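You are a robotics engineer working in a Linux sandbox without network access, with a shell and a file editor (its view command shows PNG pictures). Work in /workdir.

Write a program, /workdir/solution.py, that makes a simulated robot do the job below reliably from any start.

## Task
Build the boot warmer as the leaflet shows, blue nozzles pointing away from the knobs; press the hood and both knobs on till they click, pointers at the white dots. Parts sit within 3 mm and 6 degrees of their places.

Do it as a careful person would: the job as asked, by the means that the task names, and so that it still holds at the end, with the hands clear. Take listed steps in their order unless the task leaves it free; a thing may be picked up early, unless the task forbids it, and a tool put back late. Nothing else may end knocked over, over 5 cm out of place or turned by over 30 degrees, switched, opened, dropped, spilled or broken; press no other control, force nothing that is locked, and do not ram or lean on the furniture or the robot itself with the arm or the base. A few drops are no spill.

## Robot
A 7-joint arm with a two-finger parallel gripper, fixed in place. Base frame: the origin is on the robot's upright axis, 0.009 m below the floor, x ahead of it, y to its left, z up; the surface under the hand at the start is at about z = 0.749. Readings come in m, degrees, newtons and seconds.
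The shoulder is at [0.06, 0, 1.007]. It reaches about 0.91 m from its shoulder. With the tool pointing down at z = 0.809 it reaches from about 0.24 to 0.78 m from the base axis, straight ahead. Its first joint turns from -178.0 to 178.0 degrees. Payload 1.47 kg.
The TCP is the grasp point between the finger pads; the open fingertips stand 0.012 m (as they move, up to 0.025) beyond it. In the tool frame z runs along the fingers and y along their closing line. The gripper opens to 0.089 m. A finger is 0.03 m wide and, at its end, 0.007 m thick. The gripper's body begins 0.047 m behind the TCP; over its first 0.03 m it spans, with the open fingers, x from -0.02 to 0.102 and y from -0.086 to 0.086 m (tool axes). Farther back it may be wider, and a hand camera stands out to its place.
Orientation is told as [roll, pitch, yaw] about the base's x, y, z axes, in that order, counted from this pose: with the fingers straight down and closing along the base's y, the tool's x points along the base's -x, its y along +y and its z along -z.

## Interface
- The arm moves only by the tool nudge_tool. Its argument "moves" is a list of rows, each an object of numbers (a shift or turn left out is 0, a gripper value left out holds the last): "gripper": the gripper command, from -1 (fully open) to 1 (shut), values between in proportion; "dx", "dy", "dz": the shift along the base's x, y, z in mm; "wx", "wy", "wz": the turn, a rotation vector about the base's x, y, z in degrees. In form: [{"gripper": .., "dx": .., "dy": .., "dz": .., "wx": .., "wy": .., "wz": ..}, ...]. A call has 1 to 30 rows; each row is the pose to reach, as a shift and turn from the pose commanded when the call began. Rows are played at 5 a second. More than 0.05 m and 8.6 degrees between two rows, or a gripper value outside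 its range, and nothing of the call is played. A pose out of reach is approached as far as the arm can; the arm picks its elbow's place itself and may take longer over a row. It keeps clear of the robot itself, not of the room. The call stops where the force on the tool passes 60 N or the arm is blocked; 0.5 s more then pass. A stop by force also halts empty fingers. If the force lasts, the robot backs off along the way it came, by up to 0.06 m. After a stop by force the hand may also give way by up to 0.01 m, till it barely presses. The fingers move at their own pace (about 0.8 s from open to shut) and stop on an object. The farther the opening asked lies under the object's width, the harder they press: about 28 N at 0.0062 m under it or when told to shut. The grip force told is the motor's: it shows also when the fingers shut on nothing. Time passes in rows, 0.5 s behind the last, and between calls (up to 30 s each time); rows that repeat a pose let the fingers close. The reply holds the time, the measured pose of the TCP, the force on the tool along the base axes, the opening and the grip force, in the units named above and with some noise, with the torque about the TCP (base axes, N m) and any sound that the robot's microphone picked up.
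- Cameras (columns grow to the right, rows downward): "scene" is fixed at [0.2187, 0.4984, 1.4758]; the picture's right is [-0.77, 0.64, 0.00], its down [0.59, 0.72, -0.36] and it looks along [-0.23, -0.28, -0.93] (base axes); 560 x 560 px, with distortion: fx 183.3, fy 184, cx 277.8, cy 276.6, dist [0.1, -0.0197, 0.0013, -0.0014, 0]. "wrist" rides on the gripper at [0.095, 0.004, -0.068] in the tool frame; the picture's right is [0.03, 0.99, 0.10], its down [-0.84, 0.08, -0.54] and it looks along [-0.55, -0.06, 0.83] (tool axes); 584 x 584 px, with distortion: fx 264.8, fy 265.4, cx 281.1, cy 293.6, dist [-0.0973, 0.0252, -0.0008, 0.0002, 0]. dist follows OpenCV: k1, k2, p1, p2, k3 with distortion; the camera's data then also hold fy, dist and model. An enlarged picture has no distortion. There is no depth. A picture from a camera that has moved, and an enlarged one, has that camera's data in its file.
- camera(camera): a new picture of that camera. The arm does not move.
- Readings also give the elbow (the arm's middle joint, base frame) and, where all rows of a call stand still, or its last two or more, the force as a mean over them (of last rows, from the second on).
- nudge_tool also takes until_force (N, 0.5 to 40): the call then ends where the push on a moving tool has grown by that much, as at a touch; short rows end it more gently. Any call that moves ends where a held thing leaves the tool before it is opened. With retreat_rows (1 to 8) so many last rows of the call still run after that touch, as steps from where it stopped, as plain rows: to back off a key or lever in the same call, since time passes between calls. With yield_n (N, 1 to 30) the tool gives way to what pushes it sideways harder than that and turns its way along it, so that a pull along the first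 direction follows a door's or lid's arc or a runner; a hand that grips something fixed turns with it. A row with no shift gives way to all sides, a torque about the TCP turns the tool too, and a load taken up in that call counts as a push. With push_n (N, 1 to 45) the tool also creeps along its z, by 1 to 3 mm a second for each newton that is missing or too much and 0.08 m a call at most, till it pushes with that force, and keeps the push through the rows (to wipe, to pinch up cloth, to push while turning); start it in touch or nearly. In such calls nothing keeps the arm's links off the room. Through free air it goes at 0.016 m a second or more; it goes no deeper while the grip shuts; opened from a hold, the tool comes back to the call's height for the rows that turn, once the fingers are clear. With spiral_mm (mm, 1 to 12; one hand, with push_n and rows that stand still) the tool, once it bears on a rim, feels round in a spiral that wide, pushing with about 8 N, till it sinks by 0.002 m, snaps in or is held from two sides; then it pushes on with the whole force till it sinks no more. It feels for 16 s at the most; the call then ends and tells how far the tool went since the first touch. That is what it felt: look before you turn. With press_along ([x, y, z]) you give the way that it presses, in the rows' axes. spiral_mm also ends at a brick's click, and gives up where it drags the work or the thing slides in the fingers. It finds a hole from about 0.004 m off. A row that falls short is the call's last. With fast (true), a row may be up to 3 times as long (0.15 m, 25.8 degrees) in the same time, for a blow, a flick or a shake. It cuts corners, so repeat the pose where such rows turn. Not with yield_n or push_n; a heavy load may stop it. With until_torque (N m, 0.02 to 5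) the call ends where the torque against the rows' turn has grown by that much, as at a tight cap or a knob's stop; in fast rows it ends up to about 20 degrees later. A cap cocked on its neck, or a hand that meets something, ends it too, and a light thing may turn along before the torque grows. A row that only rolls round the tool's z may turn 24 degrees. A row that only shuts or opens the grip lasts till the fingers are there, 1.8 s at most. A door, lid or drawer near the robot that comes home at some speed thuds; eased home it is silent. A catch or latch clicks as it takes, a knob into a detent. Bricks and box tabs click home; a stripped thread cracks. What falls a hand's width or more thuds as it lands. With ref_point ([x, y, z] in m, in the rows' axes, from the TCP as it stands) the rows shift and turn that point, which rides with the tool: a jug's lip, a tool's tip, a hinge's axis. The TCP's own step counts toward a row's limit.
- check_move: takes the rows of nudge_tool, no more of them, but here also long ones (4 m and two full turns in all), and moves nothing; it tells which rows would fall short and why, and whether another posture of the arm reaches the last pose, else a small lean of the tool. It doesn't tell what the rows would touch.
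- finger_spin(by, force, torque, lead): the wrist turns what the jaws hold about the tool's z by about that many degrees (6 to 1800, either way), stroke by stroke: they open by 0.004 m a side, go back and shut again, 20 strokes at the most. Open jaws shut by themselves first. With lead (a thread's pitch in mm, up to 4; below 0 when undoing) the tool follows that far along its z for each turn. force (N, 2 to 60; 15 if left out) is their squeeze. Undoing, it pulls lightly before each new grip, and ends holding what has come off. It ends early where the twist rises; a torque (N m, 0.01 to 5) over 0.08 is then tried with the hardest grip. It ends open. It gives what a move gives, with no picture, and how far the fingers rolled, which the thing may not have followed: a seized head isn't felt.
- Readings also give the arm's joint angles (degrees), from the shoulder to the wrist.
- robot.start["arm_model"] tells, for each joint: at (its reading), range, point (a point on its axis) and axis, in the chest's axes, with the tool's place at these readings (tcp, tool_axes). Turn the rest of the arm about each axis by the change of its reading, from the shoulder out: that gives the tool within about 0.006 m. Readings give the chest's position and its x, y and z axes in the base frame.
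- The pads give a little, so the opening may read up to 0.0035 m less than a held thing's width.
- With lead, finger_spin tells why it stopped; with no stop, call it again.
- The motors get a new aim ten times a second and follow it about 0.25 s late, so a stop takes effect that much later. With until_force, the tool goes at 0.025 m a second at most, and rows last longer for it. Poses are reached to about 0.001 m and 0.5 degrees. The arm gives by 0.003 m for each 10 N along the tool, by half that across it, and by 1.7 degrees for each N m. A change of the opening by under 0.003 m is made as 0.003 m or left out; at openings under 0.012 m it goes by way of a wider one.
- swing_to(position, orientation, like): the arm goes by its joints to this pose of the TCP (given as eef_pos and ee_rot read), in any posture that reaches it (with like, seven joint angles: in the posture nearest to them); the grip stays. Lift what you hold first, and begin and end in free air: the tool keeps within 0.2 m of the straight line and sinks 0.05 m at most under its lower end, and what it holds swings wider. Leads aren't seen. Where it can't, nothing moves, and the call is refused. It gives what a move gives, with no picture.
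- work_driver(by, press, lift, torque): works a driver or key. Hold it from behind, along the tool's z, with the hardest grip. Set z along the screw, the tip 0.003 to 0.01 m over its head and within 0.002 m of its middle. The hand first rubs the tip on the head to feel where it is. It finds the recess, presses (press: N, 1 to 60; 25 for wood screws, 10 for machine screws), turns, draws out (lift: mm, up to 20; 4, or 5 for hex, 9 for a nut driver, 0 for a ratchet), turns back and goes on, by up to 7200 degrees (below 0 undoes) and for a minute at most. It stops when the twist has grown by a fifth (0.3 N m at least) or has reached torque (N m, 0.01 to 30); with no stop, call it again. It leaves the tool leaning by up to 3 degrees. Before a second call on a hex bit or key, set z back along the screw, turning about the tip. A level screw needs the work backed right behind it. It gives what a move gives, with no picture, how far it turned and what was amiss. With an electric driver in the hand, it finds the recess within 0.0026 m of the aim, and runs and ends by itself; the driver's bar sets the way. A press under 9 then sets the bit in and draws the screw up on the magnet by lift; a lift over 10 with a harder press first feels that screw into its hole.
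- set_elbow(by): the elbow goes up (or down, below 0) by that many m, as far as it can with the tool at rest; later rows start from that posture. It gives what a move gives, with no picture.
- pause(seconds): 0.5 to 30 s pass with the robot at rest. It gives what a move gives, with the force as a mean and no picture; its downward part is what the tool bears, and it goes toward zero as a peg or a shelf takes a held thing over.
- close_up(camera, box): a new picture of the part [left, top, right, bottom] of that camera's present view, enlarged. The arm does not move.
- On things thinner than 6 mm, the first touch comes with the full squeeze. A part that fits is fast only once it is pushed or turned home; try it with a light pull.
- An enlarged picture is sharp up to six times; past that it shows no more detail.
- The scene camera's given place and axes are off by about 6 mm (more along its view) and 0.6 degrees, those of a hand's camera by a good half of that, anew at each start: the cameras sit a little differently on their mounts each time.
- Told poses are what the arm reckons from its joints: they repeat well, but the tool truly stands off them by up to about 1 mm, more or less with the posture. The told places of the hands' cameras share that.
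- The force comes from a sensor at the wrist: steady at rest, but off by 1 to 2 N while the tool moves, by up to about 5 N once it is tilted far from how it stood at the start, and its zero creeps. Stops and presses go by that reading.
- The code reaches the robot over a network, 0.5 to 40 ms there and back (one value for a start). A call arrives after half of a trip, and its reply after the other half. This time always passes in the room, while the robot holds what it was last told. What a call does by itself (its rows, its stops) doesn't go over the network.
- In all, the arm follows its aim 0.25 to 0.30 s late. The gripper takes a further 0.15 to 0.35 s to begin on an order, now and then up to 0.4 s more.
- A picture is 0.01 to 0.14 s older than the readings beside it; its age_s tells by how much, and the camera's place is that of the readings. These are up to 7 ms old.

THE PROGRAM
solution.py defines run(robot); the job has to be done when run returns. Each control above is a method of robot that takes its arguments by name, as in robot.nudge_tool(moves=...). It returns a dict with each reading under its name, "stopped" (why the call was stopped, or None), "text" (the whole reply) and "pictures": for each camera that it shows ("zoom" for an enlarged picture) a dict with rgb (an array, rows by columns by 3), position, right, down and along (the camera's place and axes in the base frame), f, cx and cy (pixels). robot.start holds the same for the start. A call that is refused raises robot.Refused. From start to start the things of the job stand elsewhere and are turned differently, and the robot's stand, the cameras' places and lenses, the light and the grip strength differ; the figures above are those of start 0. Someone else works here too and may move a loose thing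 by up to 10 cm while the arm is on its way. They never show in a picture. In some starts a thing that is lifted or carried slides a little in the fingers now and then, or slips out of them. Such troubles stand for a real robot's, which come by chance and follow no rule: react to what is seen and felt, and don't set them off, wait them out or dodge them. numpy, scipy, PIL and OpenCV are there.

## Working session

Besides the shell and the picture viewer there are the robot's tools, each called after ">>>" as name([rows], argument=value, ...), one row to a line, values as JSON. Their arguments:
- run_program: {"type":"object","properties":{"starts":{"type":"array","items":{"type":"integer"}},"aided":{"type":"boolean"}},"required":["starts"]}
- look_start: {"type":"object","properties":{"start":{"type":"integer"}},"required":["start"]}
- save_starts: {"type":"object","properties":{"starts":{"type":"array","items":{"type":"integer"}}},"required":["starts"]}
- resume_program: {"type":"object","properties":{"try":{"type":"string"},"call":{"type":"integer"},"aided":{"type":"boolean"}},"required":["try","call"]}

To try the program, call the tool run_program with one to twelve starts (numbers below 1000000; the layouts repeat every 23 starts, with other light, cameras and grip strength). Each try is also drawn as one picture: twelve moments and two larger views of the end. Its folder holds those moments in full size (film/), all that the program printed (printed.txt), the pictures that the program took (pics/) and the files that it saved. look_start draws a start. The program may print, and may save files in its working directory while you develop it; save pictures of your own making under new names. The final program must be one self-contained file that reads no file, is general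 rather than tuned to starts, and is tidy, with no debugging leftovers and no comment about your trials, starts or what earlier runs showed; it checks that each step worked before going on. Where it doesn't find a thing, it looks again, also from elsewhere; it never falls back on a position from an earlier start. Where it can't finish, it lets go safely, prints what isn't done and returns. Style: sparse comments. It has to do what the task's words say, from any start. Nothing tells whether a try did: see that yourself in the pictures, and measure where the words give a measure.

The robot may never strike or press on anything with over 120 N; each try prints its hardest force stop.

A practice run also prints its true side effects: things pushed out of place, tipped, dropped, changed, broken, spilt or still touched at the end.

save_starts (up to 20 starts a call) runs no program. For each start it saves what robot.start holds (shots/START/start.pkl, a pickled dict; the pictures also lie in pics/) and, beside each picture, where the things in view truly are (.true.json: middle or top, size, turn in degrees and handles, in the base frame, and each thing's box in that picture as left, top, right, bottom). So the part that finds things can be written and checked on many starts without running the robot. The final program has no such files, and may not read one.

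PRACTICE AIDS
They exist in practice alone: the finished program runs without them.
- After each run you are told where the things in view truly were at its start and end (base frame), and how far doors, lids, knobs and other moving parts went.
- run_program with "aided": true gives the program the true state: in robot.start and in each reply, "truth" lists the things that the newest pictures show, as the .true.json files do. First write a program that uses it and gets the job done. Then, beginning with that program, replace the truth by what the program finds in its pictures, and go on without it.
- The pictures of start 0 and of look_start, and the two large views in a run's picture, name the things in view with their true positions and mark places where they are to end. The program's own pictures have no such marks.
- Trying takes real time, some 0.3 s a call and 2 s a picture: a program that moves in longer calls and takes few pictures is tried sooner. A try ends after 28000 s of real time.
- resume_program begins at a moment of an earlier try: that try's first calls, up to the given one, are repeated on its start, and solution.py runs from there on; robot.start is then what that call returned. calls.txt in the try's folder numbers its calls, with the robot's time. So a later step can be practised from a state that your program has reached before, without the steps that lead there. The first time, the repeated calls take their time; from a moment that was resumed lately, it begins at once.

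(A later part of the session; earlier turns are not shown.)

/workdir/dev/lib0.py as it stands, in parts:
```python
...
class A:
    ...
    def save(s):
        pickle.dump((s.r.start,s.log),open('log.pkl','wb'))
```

View /workdir/v/b.png

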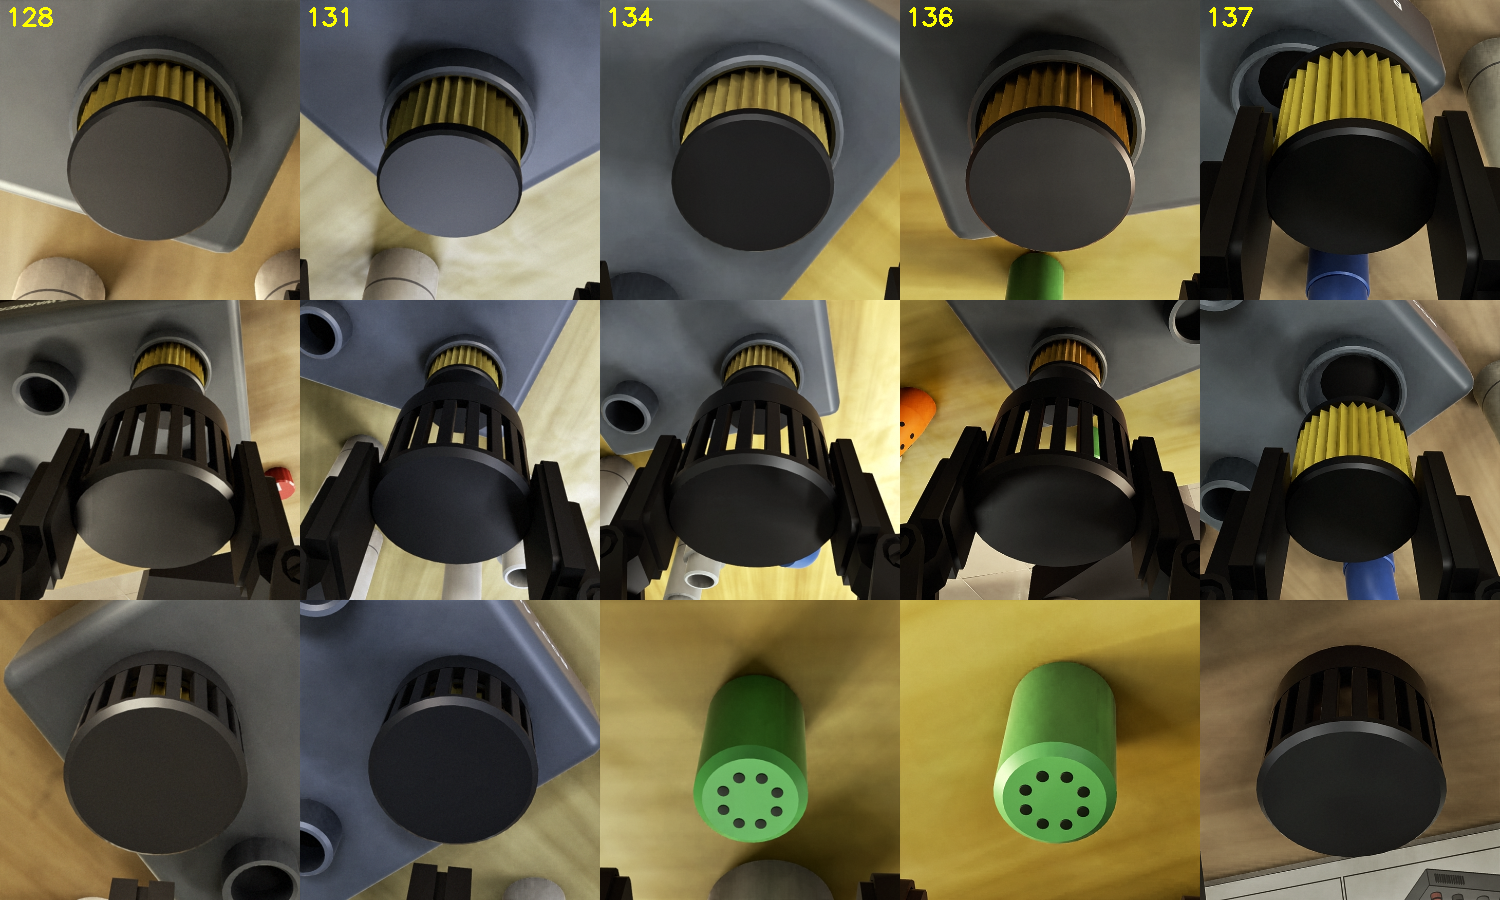

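```bash
cd /workdir && md5sum solution.py dev/final_v1.py && ls runs/032_start137/ && ls runs/032_start137/pics/*zoom*.png && cat runs/032_start137/printed.txt | head -60 && python3 dev/judge.py dev/end032.txt | tail -40
```

```text
a156bdf37ae5738decc005f89132cb04  solution.py
a156bdf37ae5738decc005f89132cb04  dev/final_v1.py
calls.txt
film
film.png
pics
printed.txt
solution.py
runs/032_start137/pics/081_zoom.png
runs/032_start137/pics/093_zoom.png
runs/032_start137/pics/095_zoom.png
runs/032_start137/pics/151_zoom.png
runs/032_start137/pics/163_zoom.png
runs/032_start137/pics/174_zoom.png
runs/032_start137/pics/181_zoom.png
runs/032_start137/pics/194_zoom.png
runs/032_start137/pics/202_zoom.png
runs/032_start137/pics/228_zoom.png
runs/032_start137/pics/234_zoom.png
runs/032_start137/pics/245_zoom.png
runs/032_start137/pics/270_zoom.png
runs/032_start137/pics/285_zoom.png
runs/032_start137/pics/292_zoom.png
runs/032_start137/pics/302_zoom.png
runs/032_start137/pics/313_zoom.png
runs/032_start137/pics/335_zoom.png
runs/032_start137/pics/341_zoom.png
runs/032_start137/pics/352_zoom.png
runs/032_start137/pics/358_zoom.png
runs/032_start137/pics/382_zoom.png
runs/032_start137/pics/389_zoom.png
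runs/032_start137/pics/399_zoom.png
runs/032_start137/pics/410_zoom.png
runs/032_start137/pics/415_zoom.png
runs/032_start137/pics/426_zoom.png
runs/032_start137/pics/436_zoom.png
runs/032_start137/pics/441_zoom.png
runs/032_start137/pics/453_zoom.png
runs/032_start137/pics/462_zoom.png
runs/032_start137/pics/468_zoom.png
runs/032_start137/pics/479_zoom.png
runs/032_start137/pics/490_zoom.png
runs/032_start137/pics/495_zoom.png
runs/032_start137/pics/505_zoom.png
runs/032_start137/pics/516_zoom.png
runs/032_start137/pics/521_zoom.png
runs/032_start137/pics/532_zoom.png
runs/032_start137/pics/542_zoom.png
runs/032_start137/pics/547_zoom.png
runs/032_start137/pics/558_zoom.png
runs/032_start137/pics/564_zoom.png
runs/032_start137/pics/569_zoom.png
runs/032_start137/pics/580_zoom.png
runs/032_start137/pics/590_zoom.png
runs/032_start137/pics/597_zoom.png
runs/032_start137/pics/608_zoom.png
runs/032_start137/pics/618_zoom.png
runs/032_start137/pics/625_zoom.png
runs/032_start137/pics/635_zoom.png
runs/032_start137/pics/645_zoom.png
Looking again: the base is not where it was.
The boot warmer is built.
128 listed 14 worst 1.1 mm (t) turns [0, 0, 1, 0] rise {'c': 0.1, 'h': 0.2, 't': 1.0, 'k': 1.0}
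129 listed 15 worst 1.1 mm (c) turns [0, -1, 0, 2] rise {'c': 0.6, 'h': -0.4, 't': 0.4, 'k': 0.4}
130 listed 15 worst 1.5 mm (p) turns [0, -4, -1, 1] rise {'c': 0.1, 'h': -0.1, 't': 0.9, 'k': 0.9}
131 listed 14 worst 1.2 mm (b) turns [0, 0, 2, 1] rise {'c': 0.6, 'h': -0.3, 't': 0.4, 'k': 0.4}
132 listed 15 worst 1.5 mm (g) turns [0, -1, -1, 0] rise {'c': 0.4, 'h': 0.4, 't': 1.0, 'k': 1.0}
133 listed 15 worst 1.5 mm (b) turns [0, -1, 1, 0] rise {'c': -0.4, 'h': -0.5, 't': 1.1, 'k': 1.1}
134 listed 14 worst 1.5 mm (c) turns [-1, 2, -2, 0] rise {'c': 1.4, 'h': 0.3, 't': 0.9, 'k': 0.9}
135 listed 15 worst 1.1 mm (k) turns [0, 0, 2, -2] rise {'c': -0.2, 'h': -0.1, 't': 0.8, 'k': 0.8}
136 listed 14 worst 1.1 mm (h) turns [-2, 2, -1, 0] rise {'c': -0.5, 'h': -0.5, 't': 1.0, 'k': 1.0}
137 listed 14 worst 1.1 mm (k) turns [0, 0, 2, 0] rise {'c': 0.0, 'h': 0.1, 't': 0.9, 'k': 0.9}
```

```bash
cd /workdir && python3 - <<'E'
import glob
from PIL import Image, ImageDraw
fs=sorted(glob.glob('runs/032_start137/pics/*zoom*.png'))[:16]
W=400
im=Image.new('RGB',(W*4,W*4))
for i,f in enumerate(fs):
    t=Image.open(f).convert('RGB').resize((W,W))
    ImageDraw.Draw(t).text((4,4),f'{i} '+f.split('/')[-1],fill=(255,0,0))
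    im.paste(t,((i%4)*W,(i//4)*W))
im.save('dev/check137_filter.png')
E
```

```text
(no output)
```

View /workdir/dev/check137_filter.png

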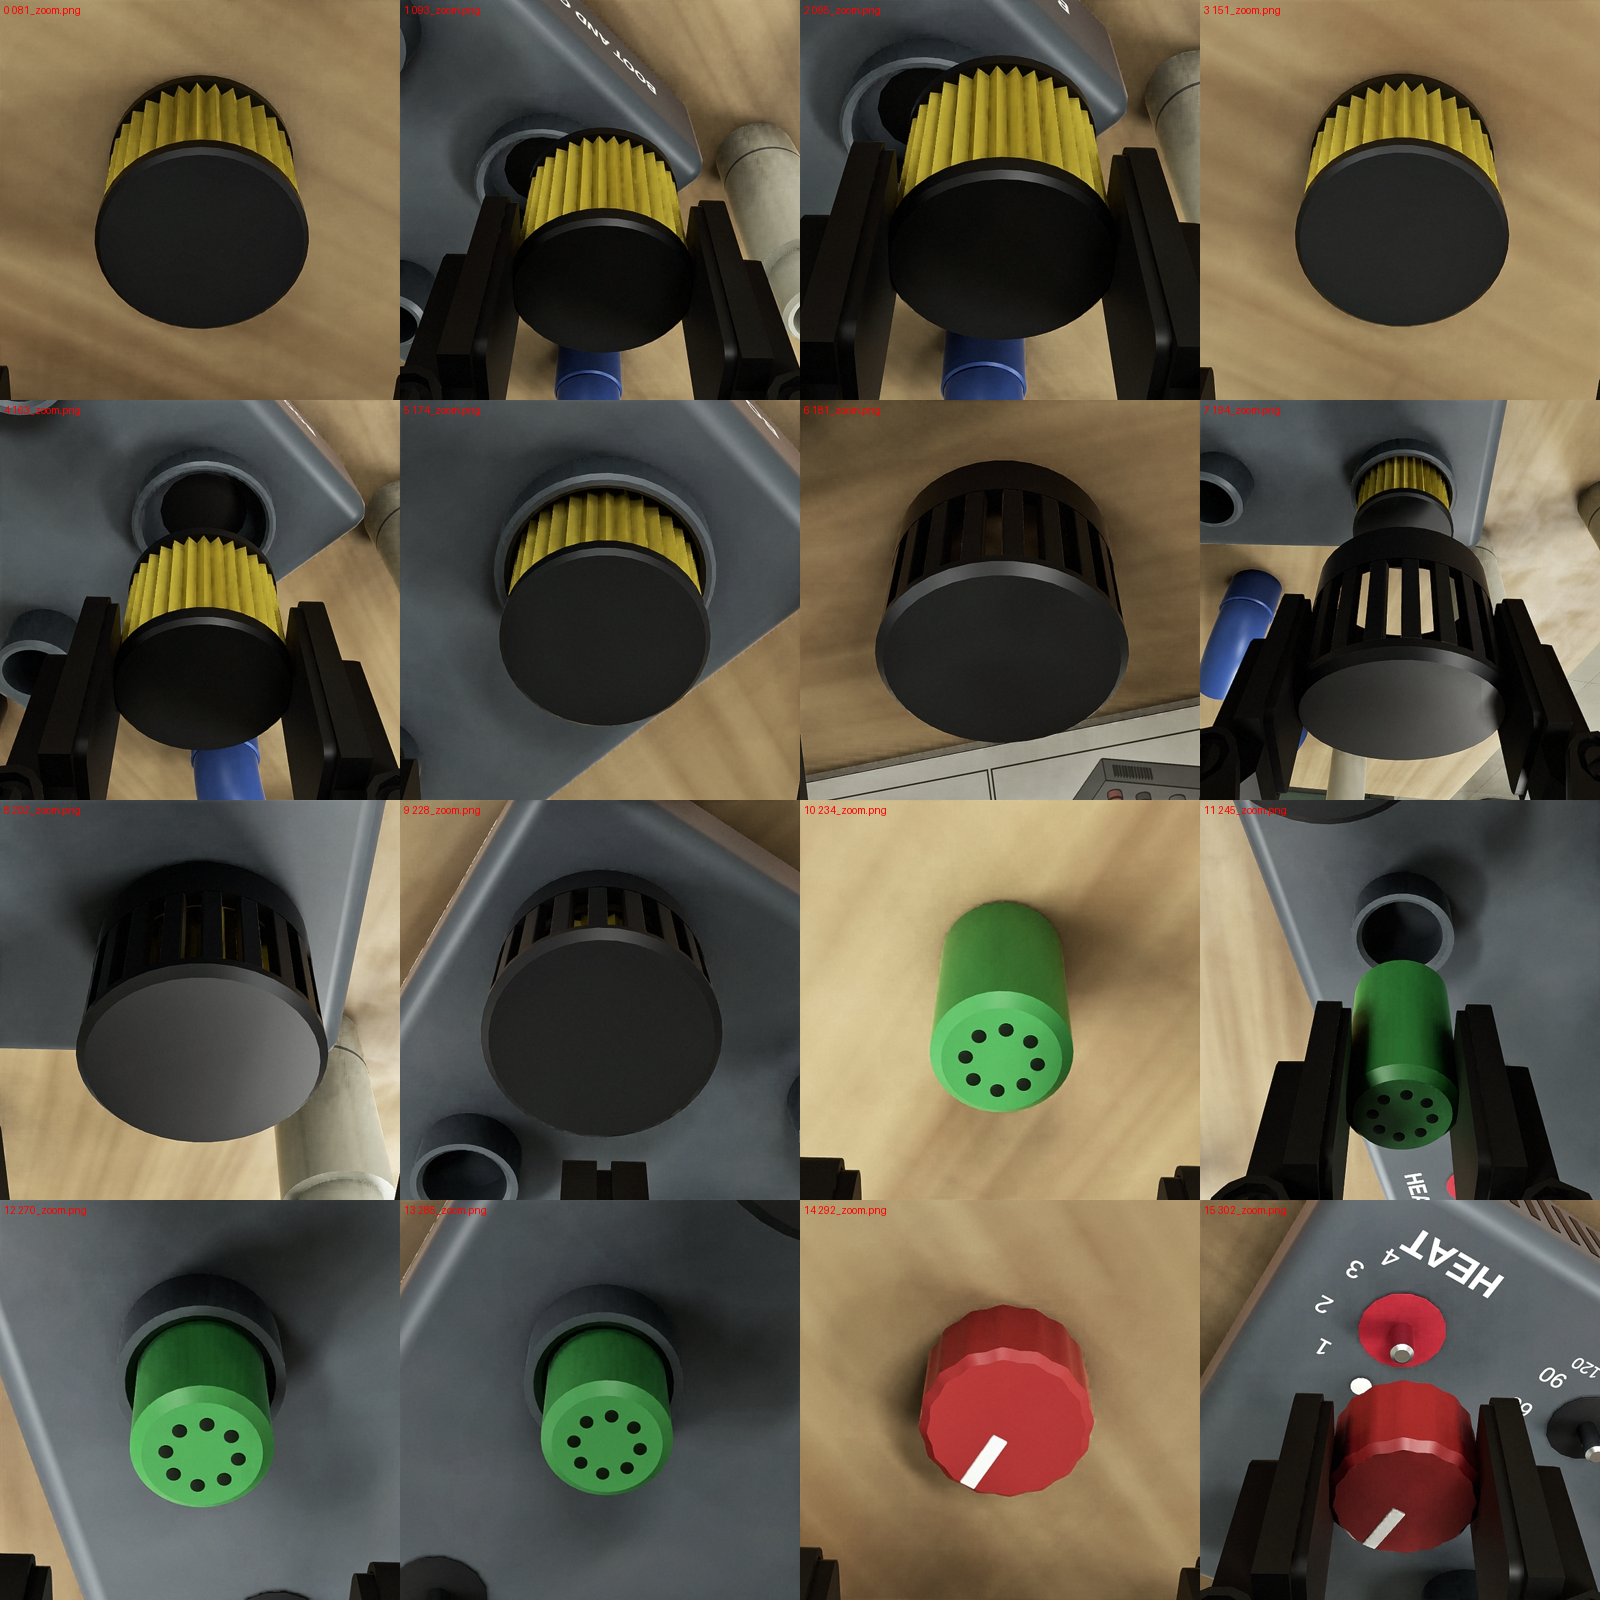

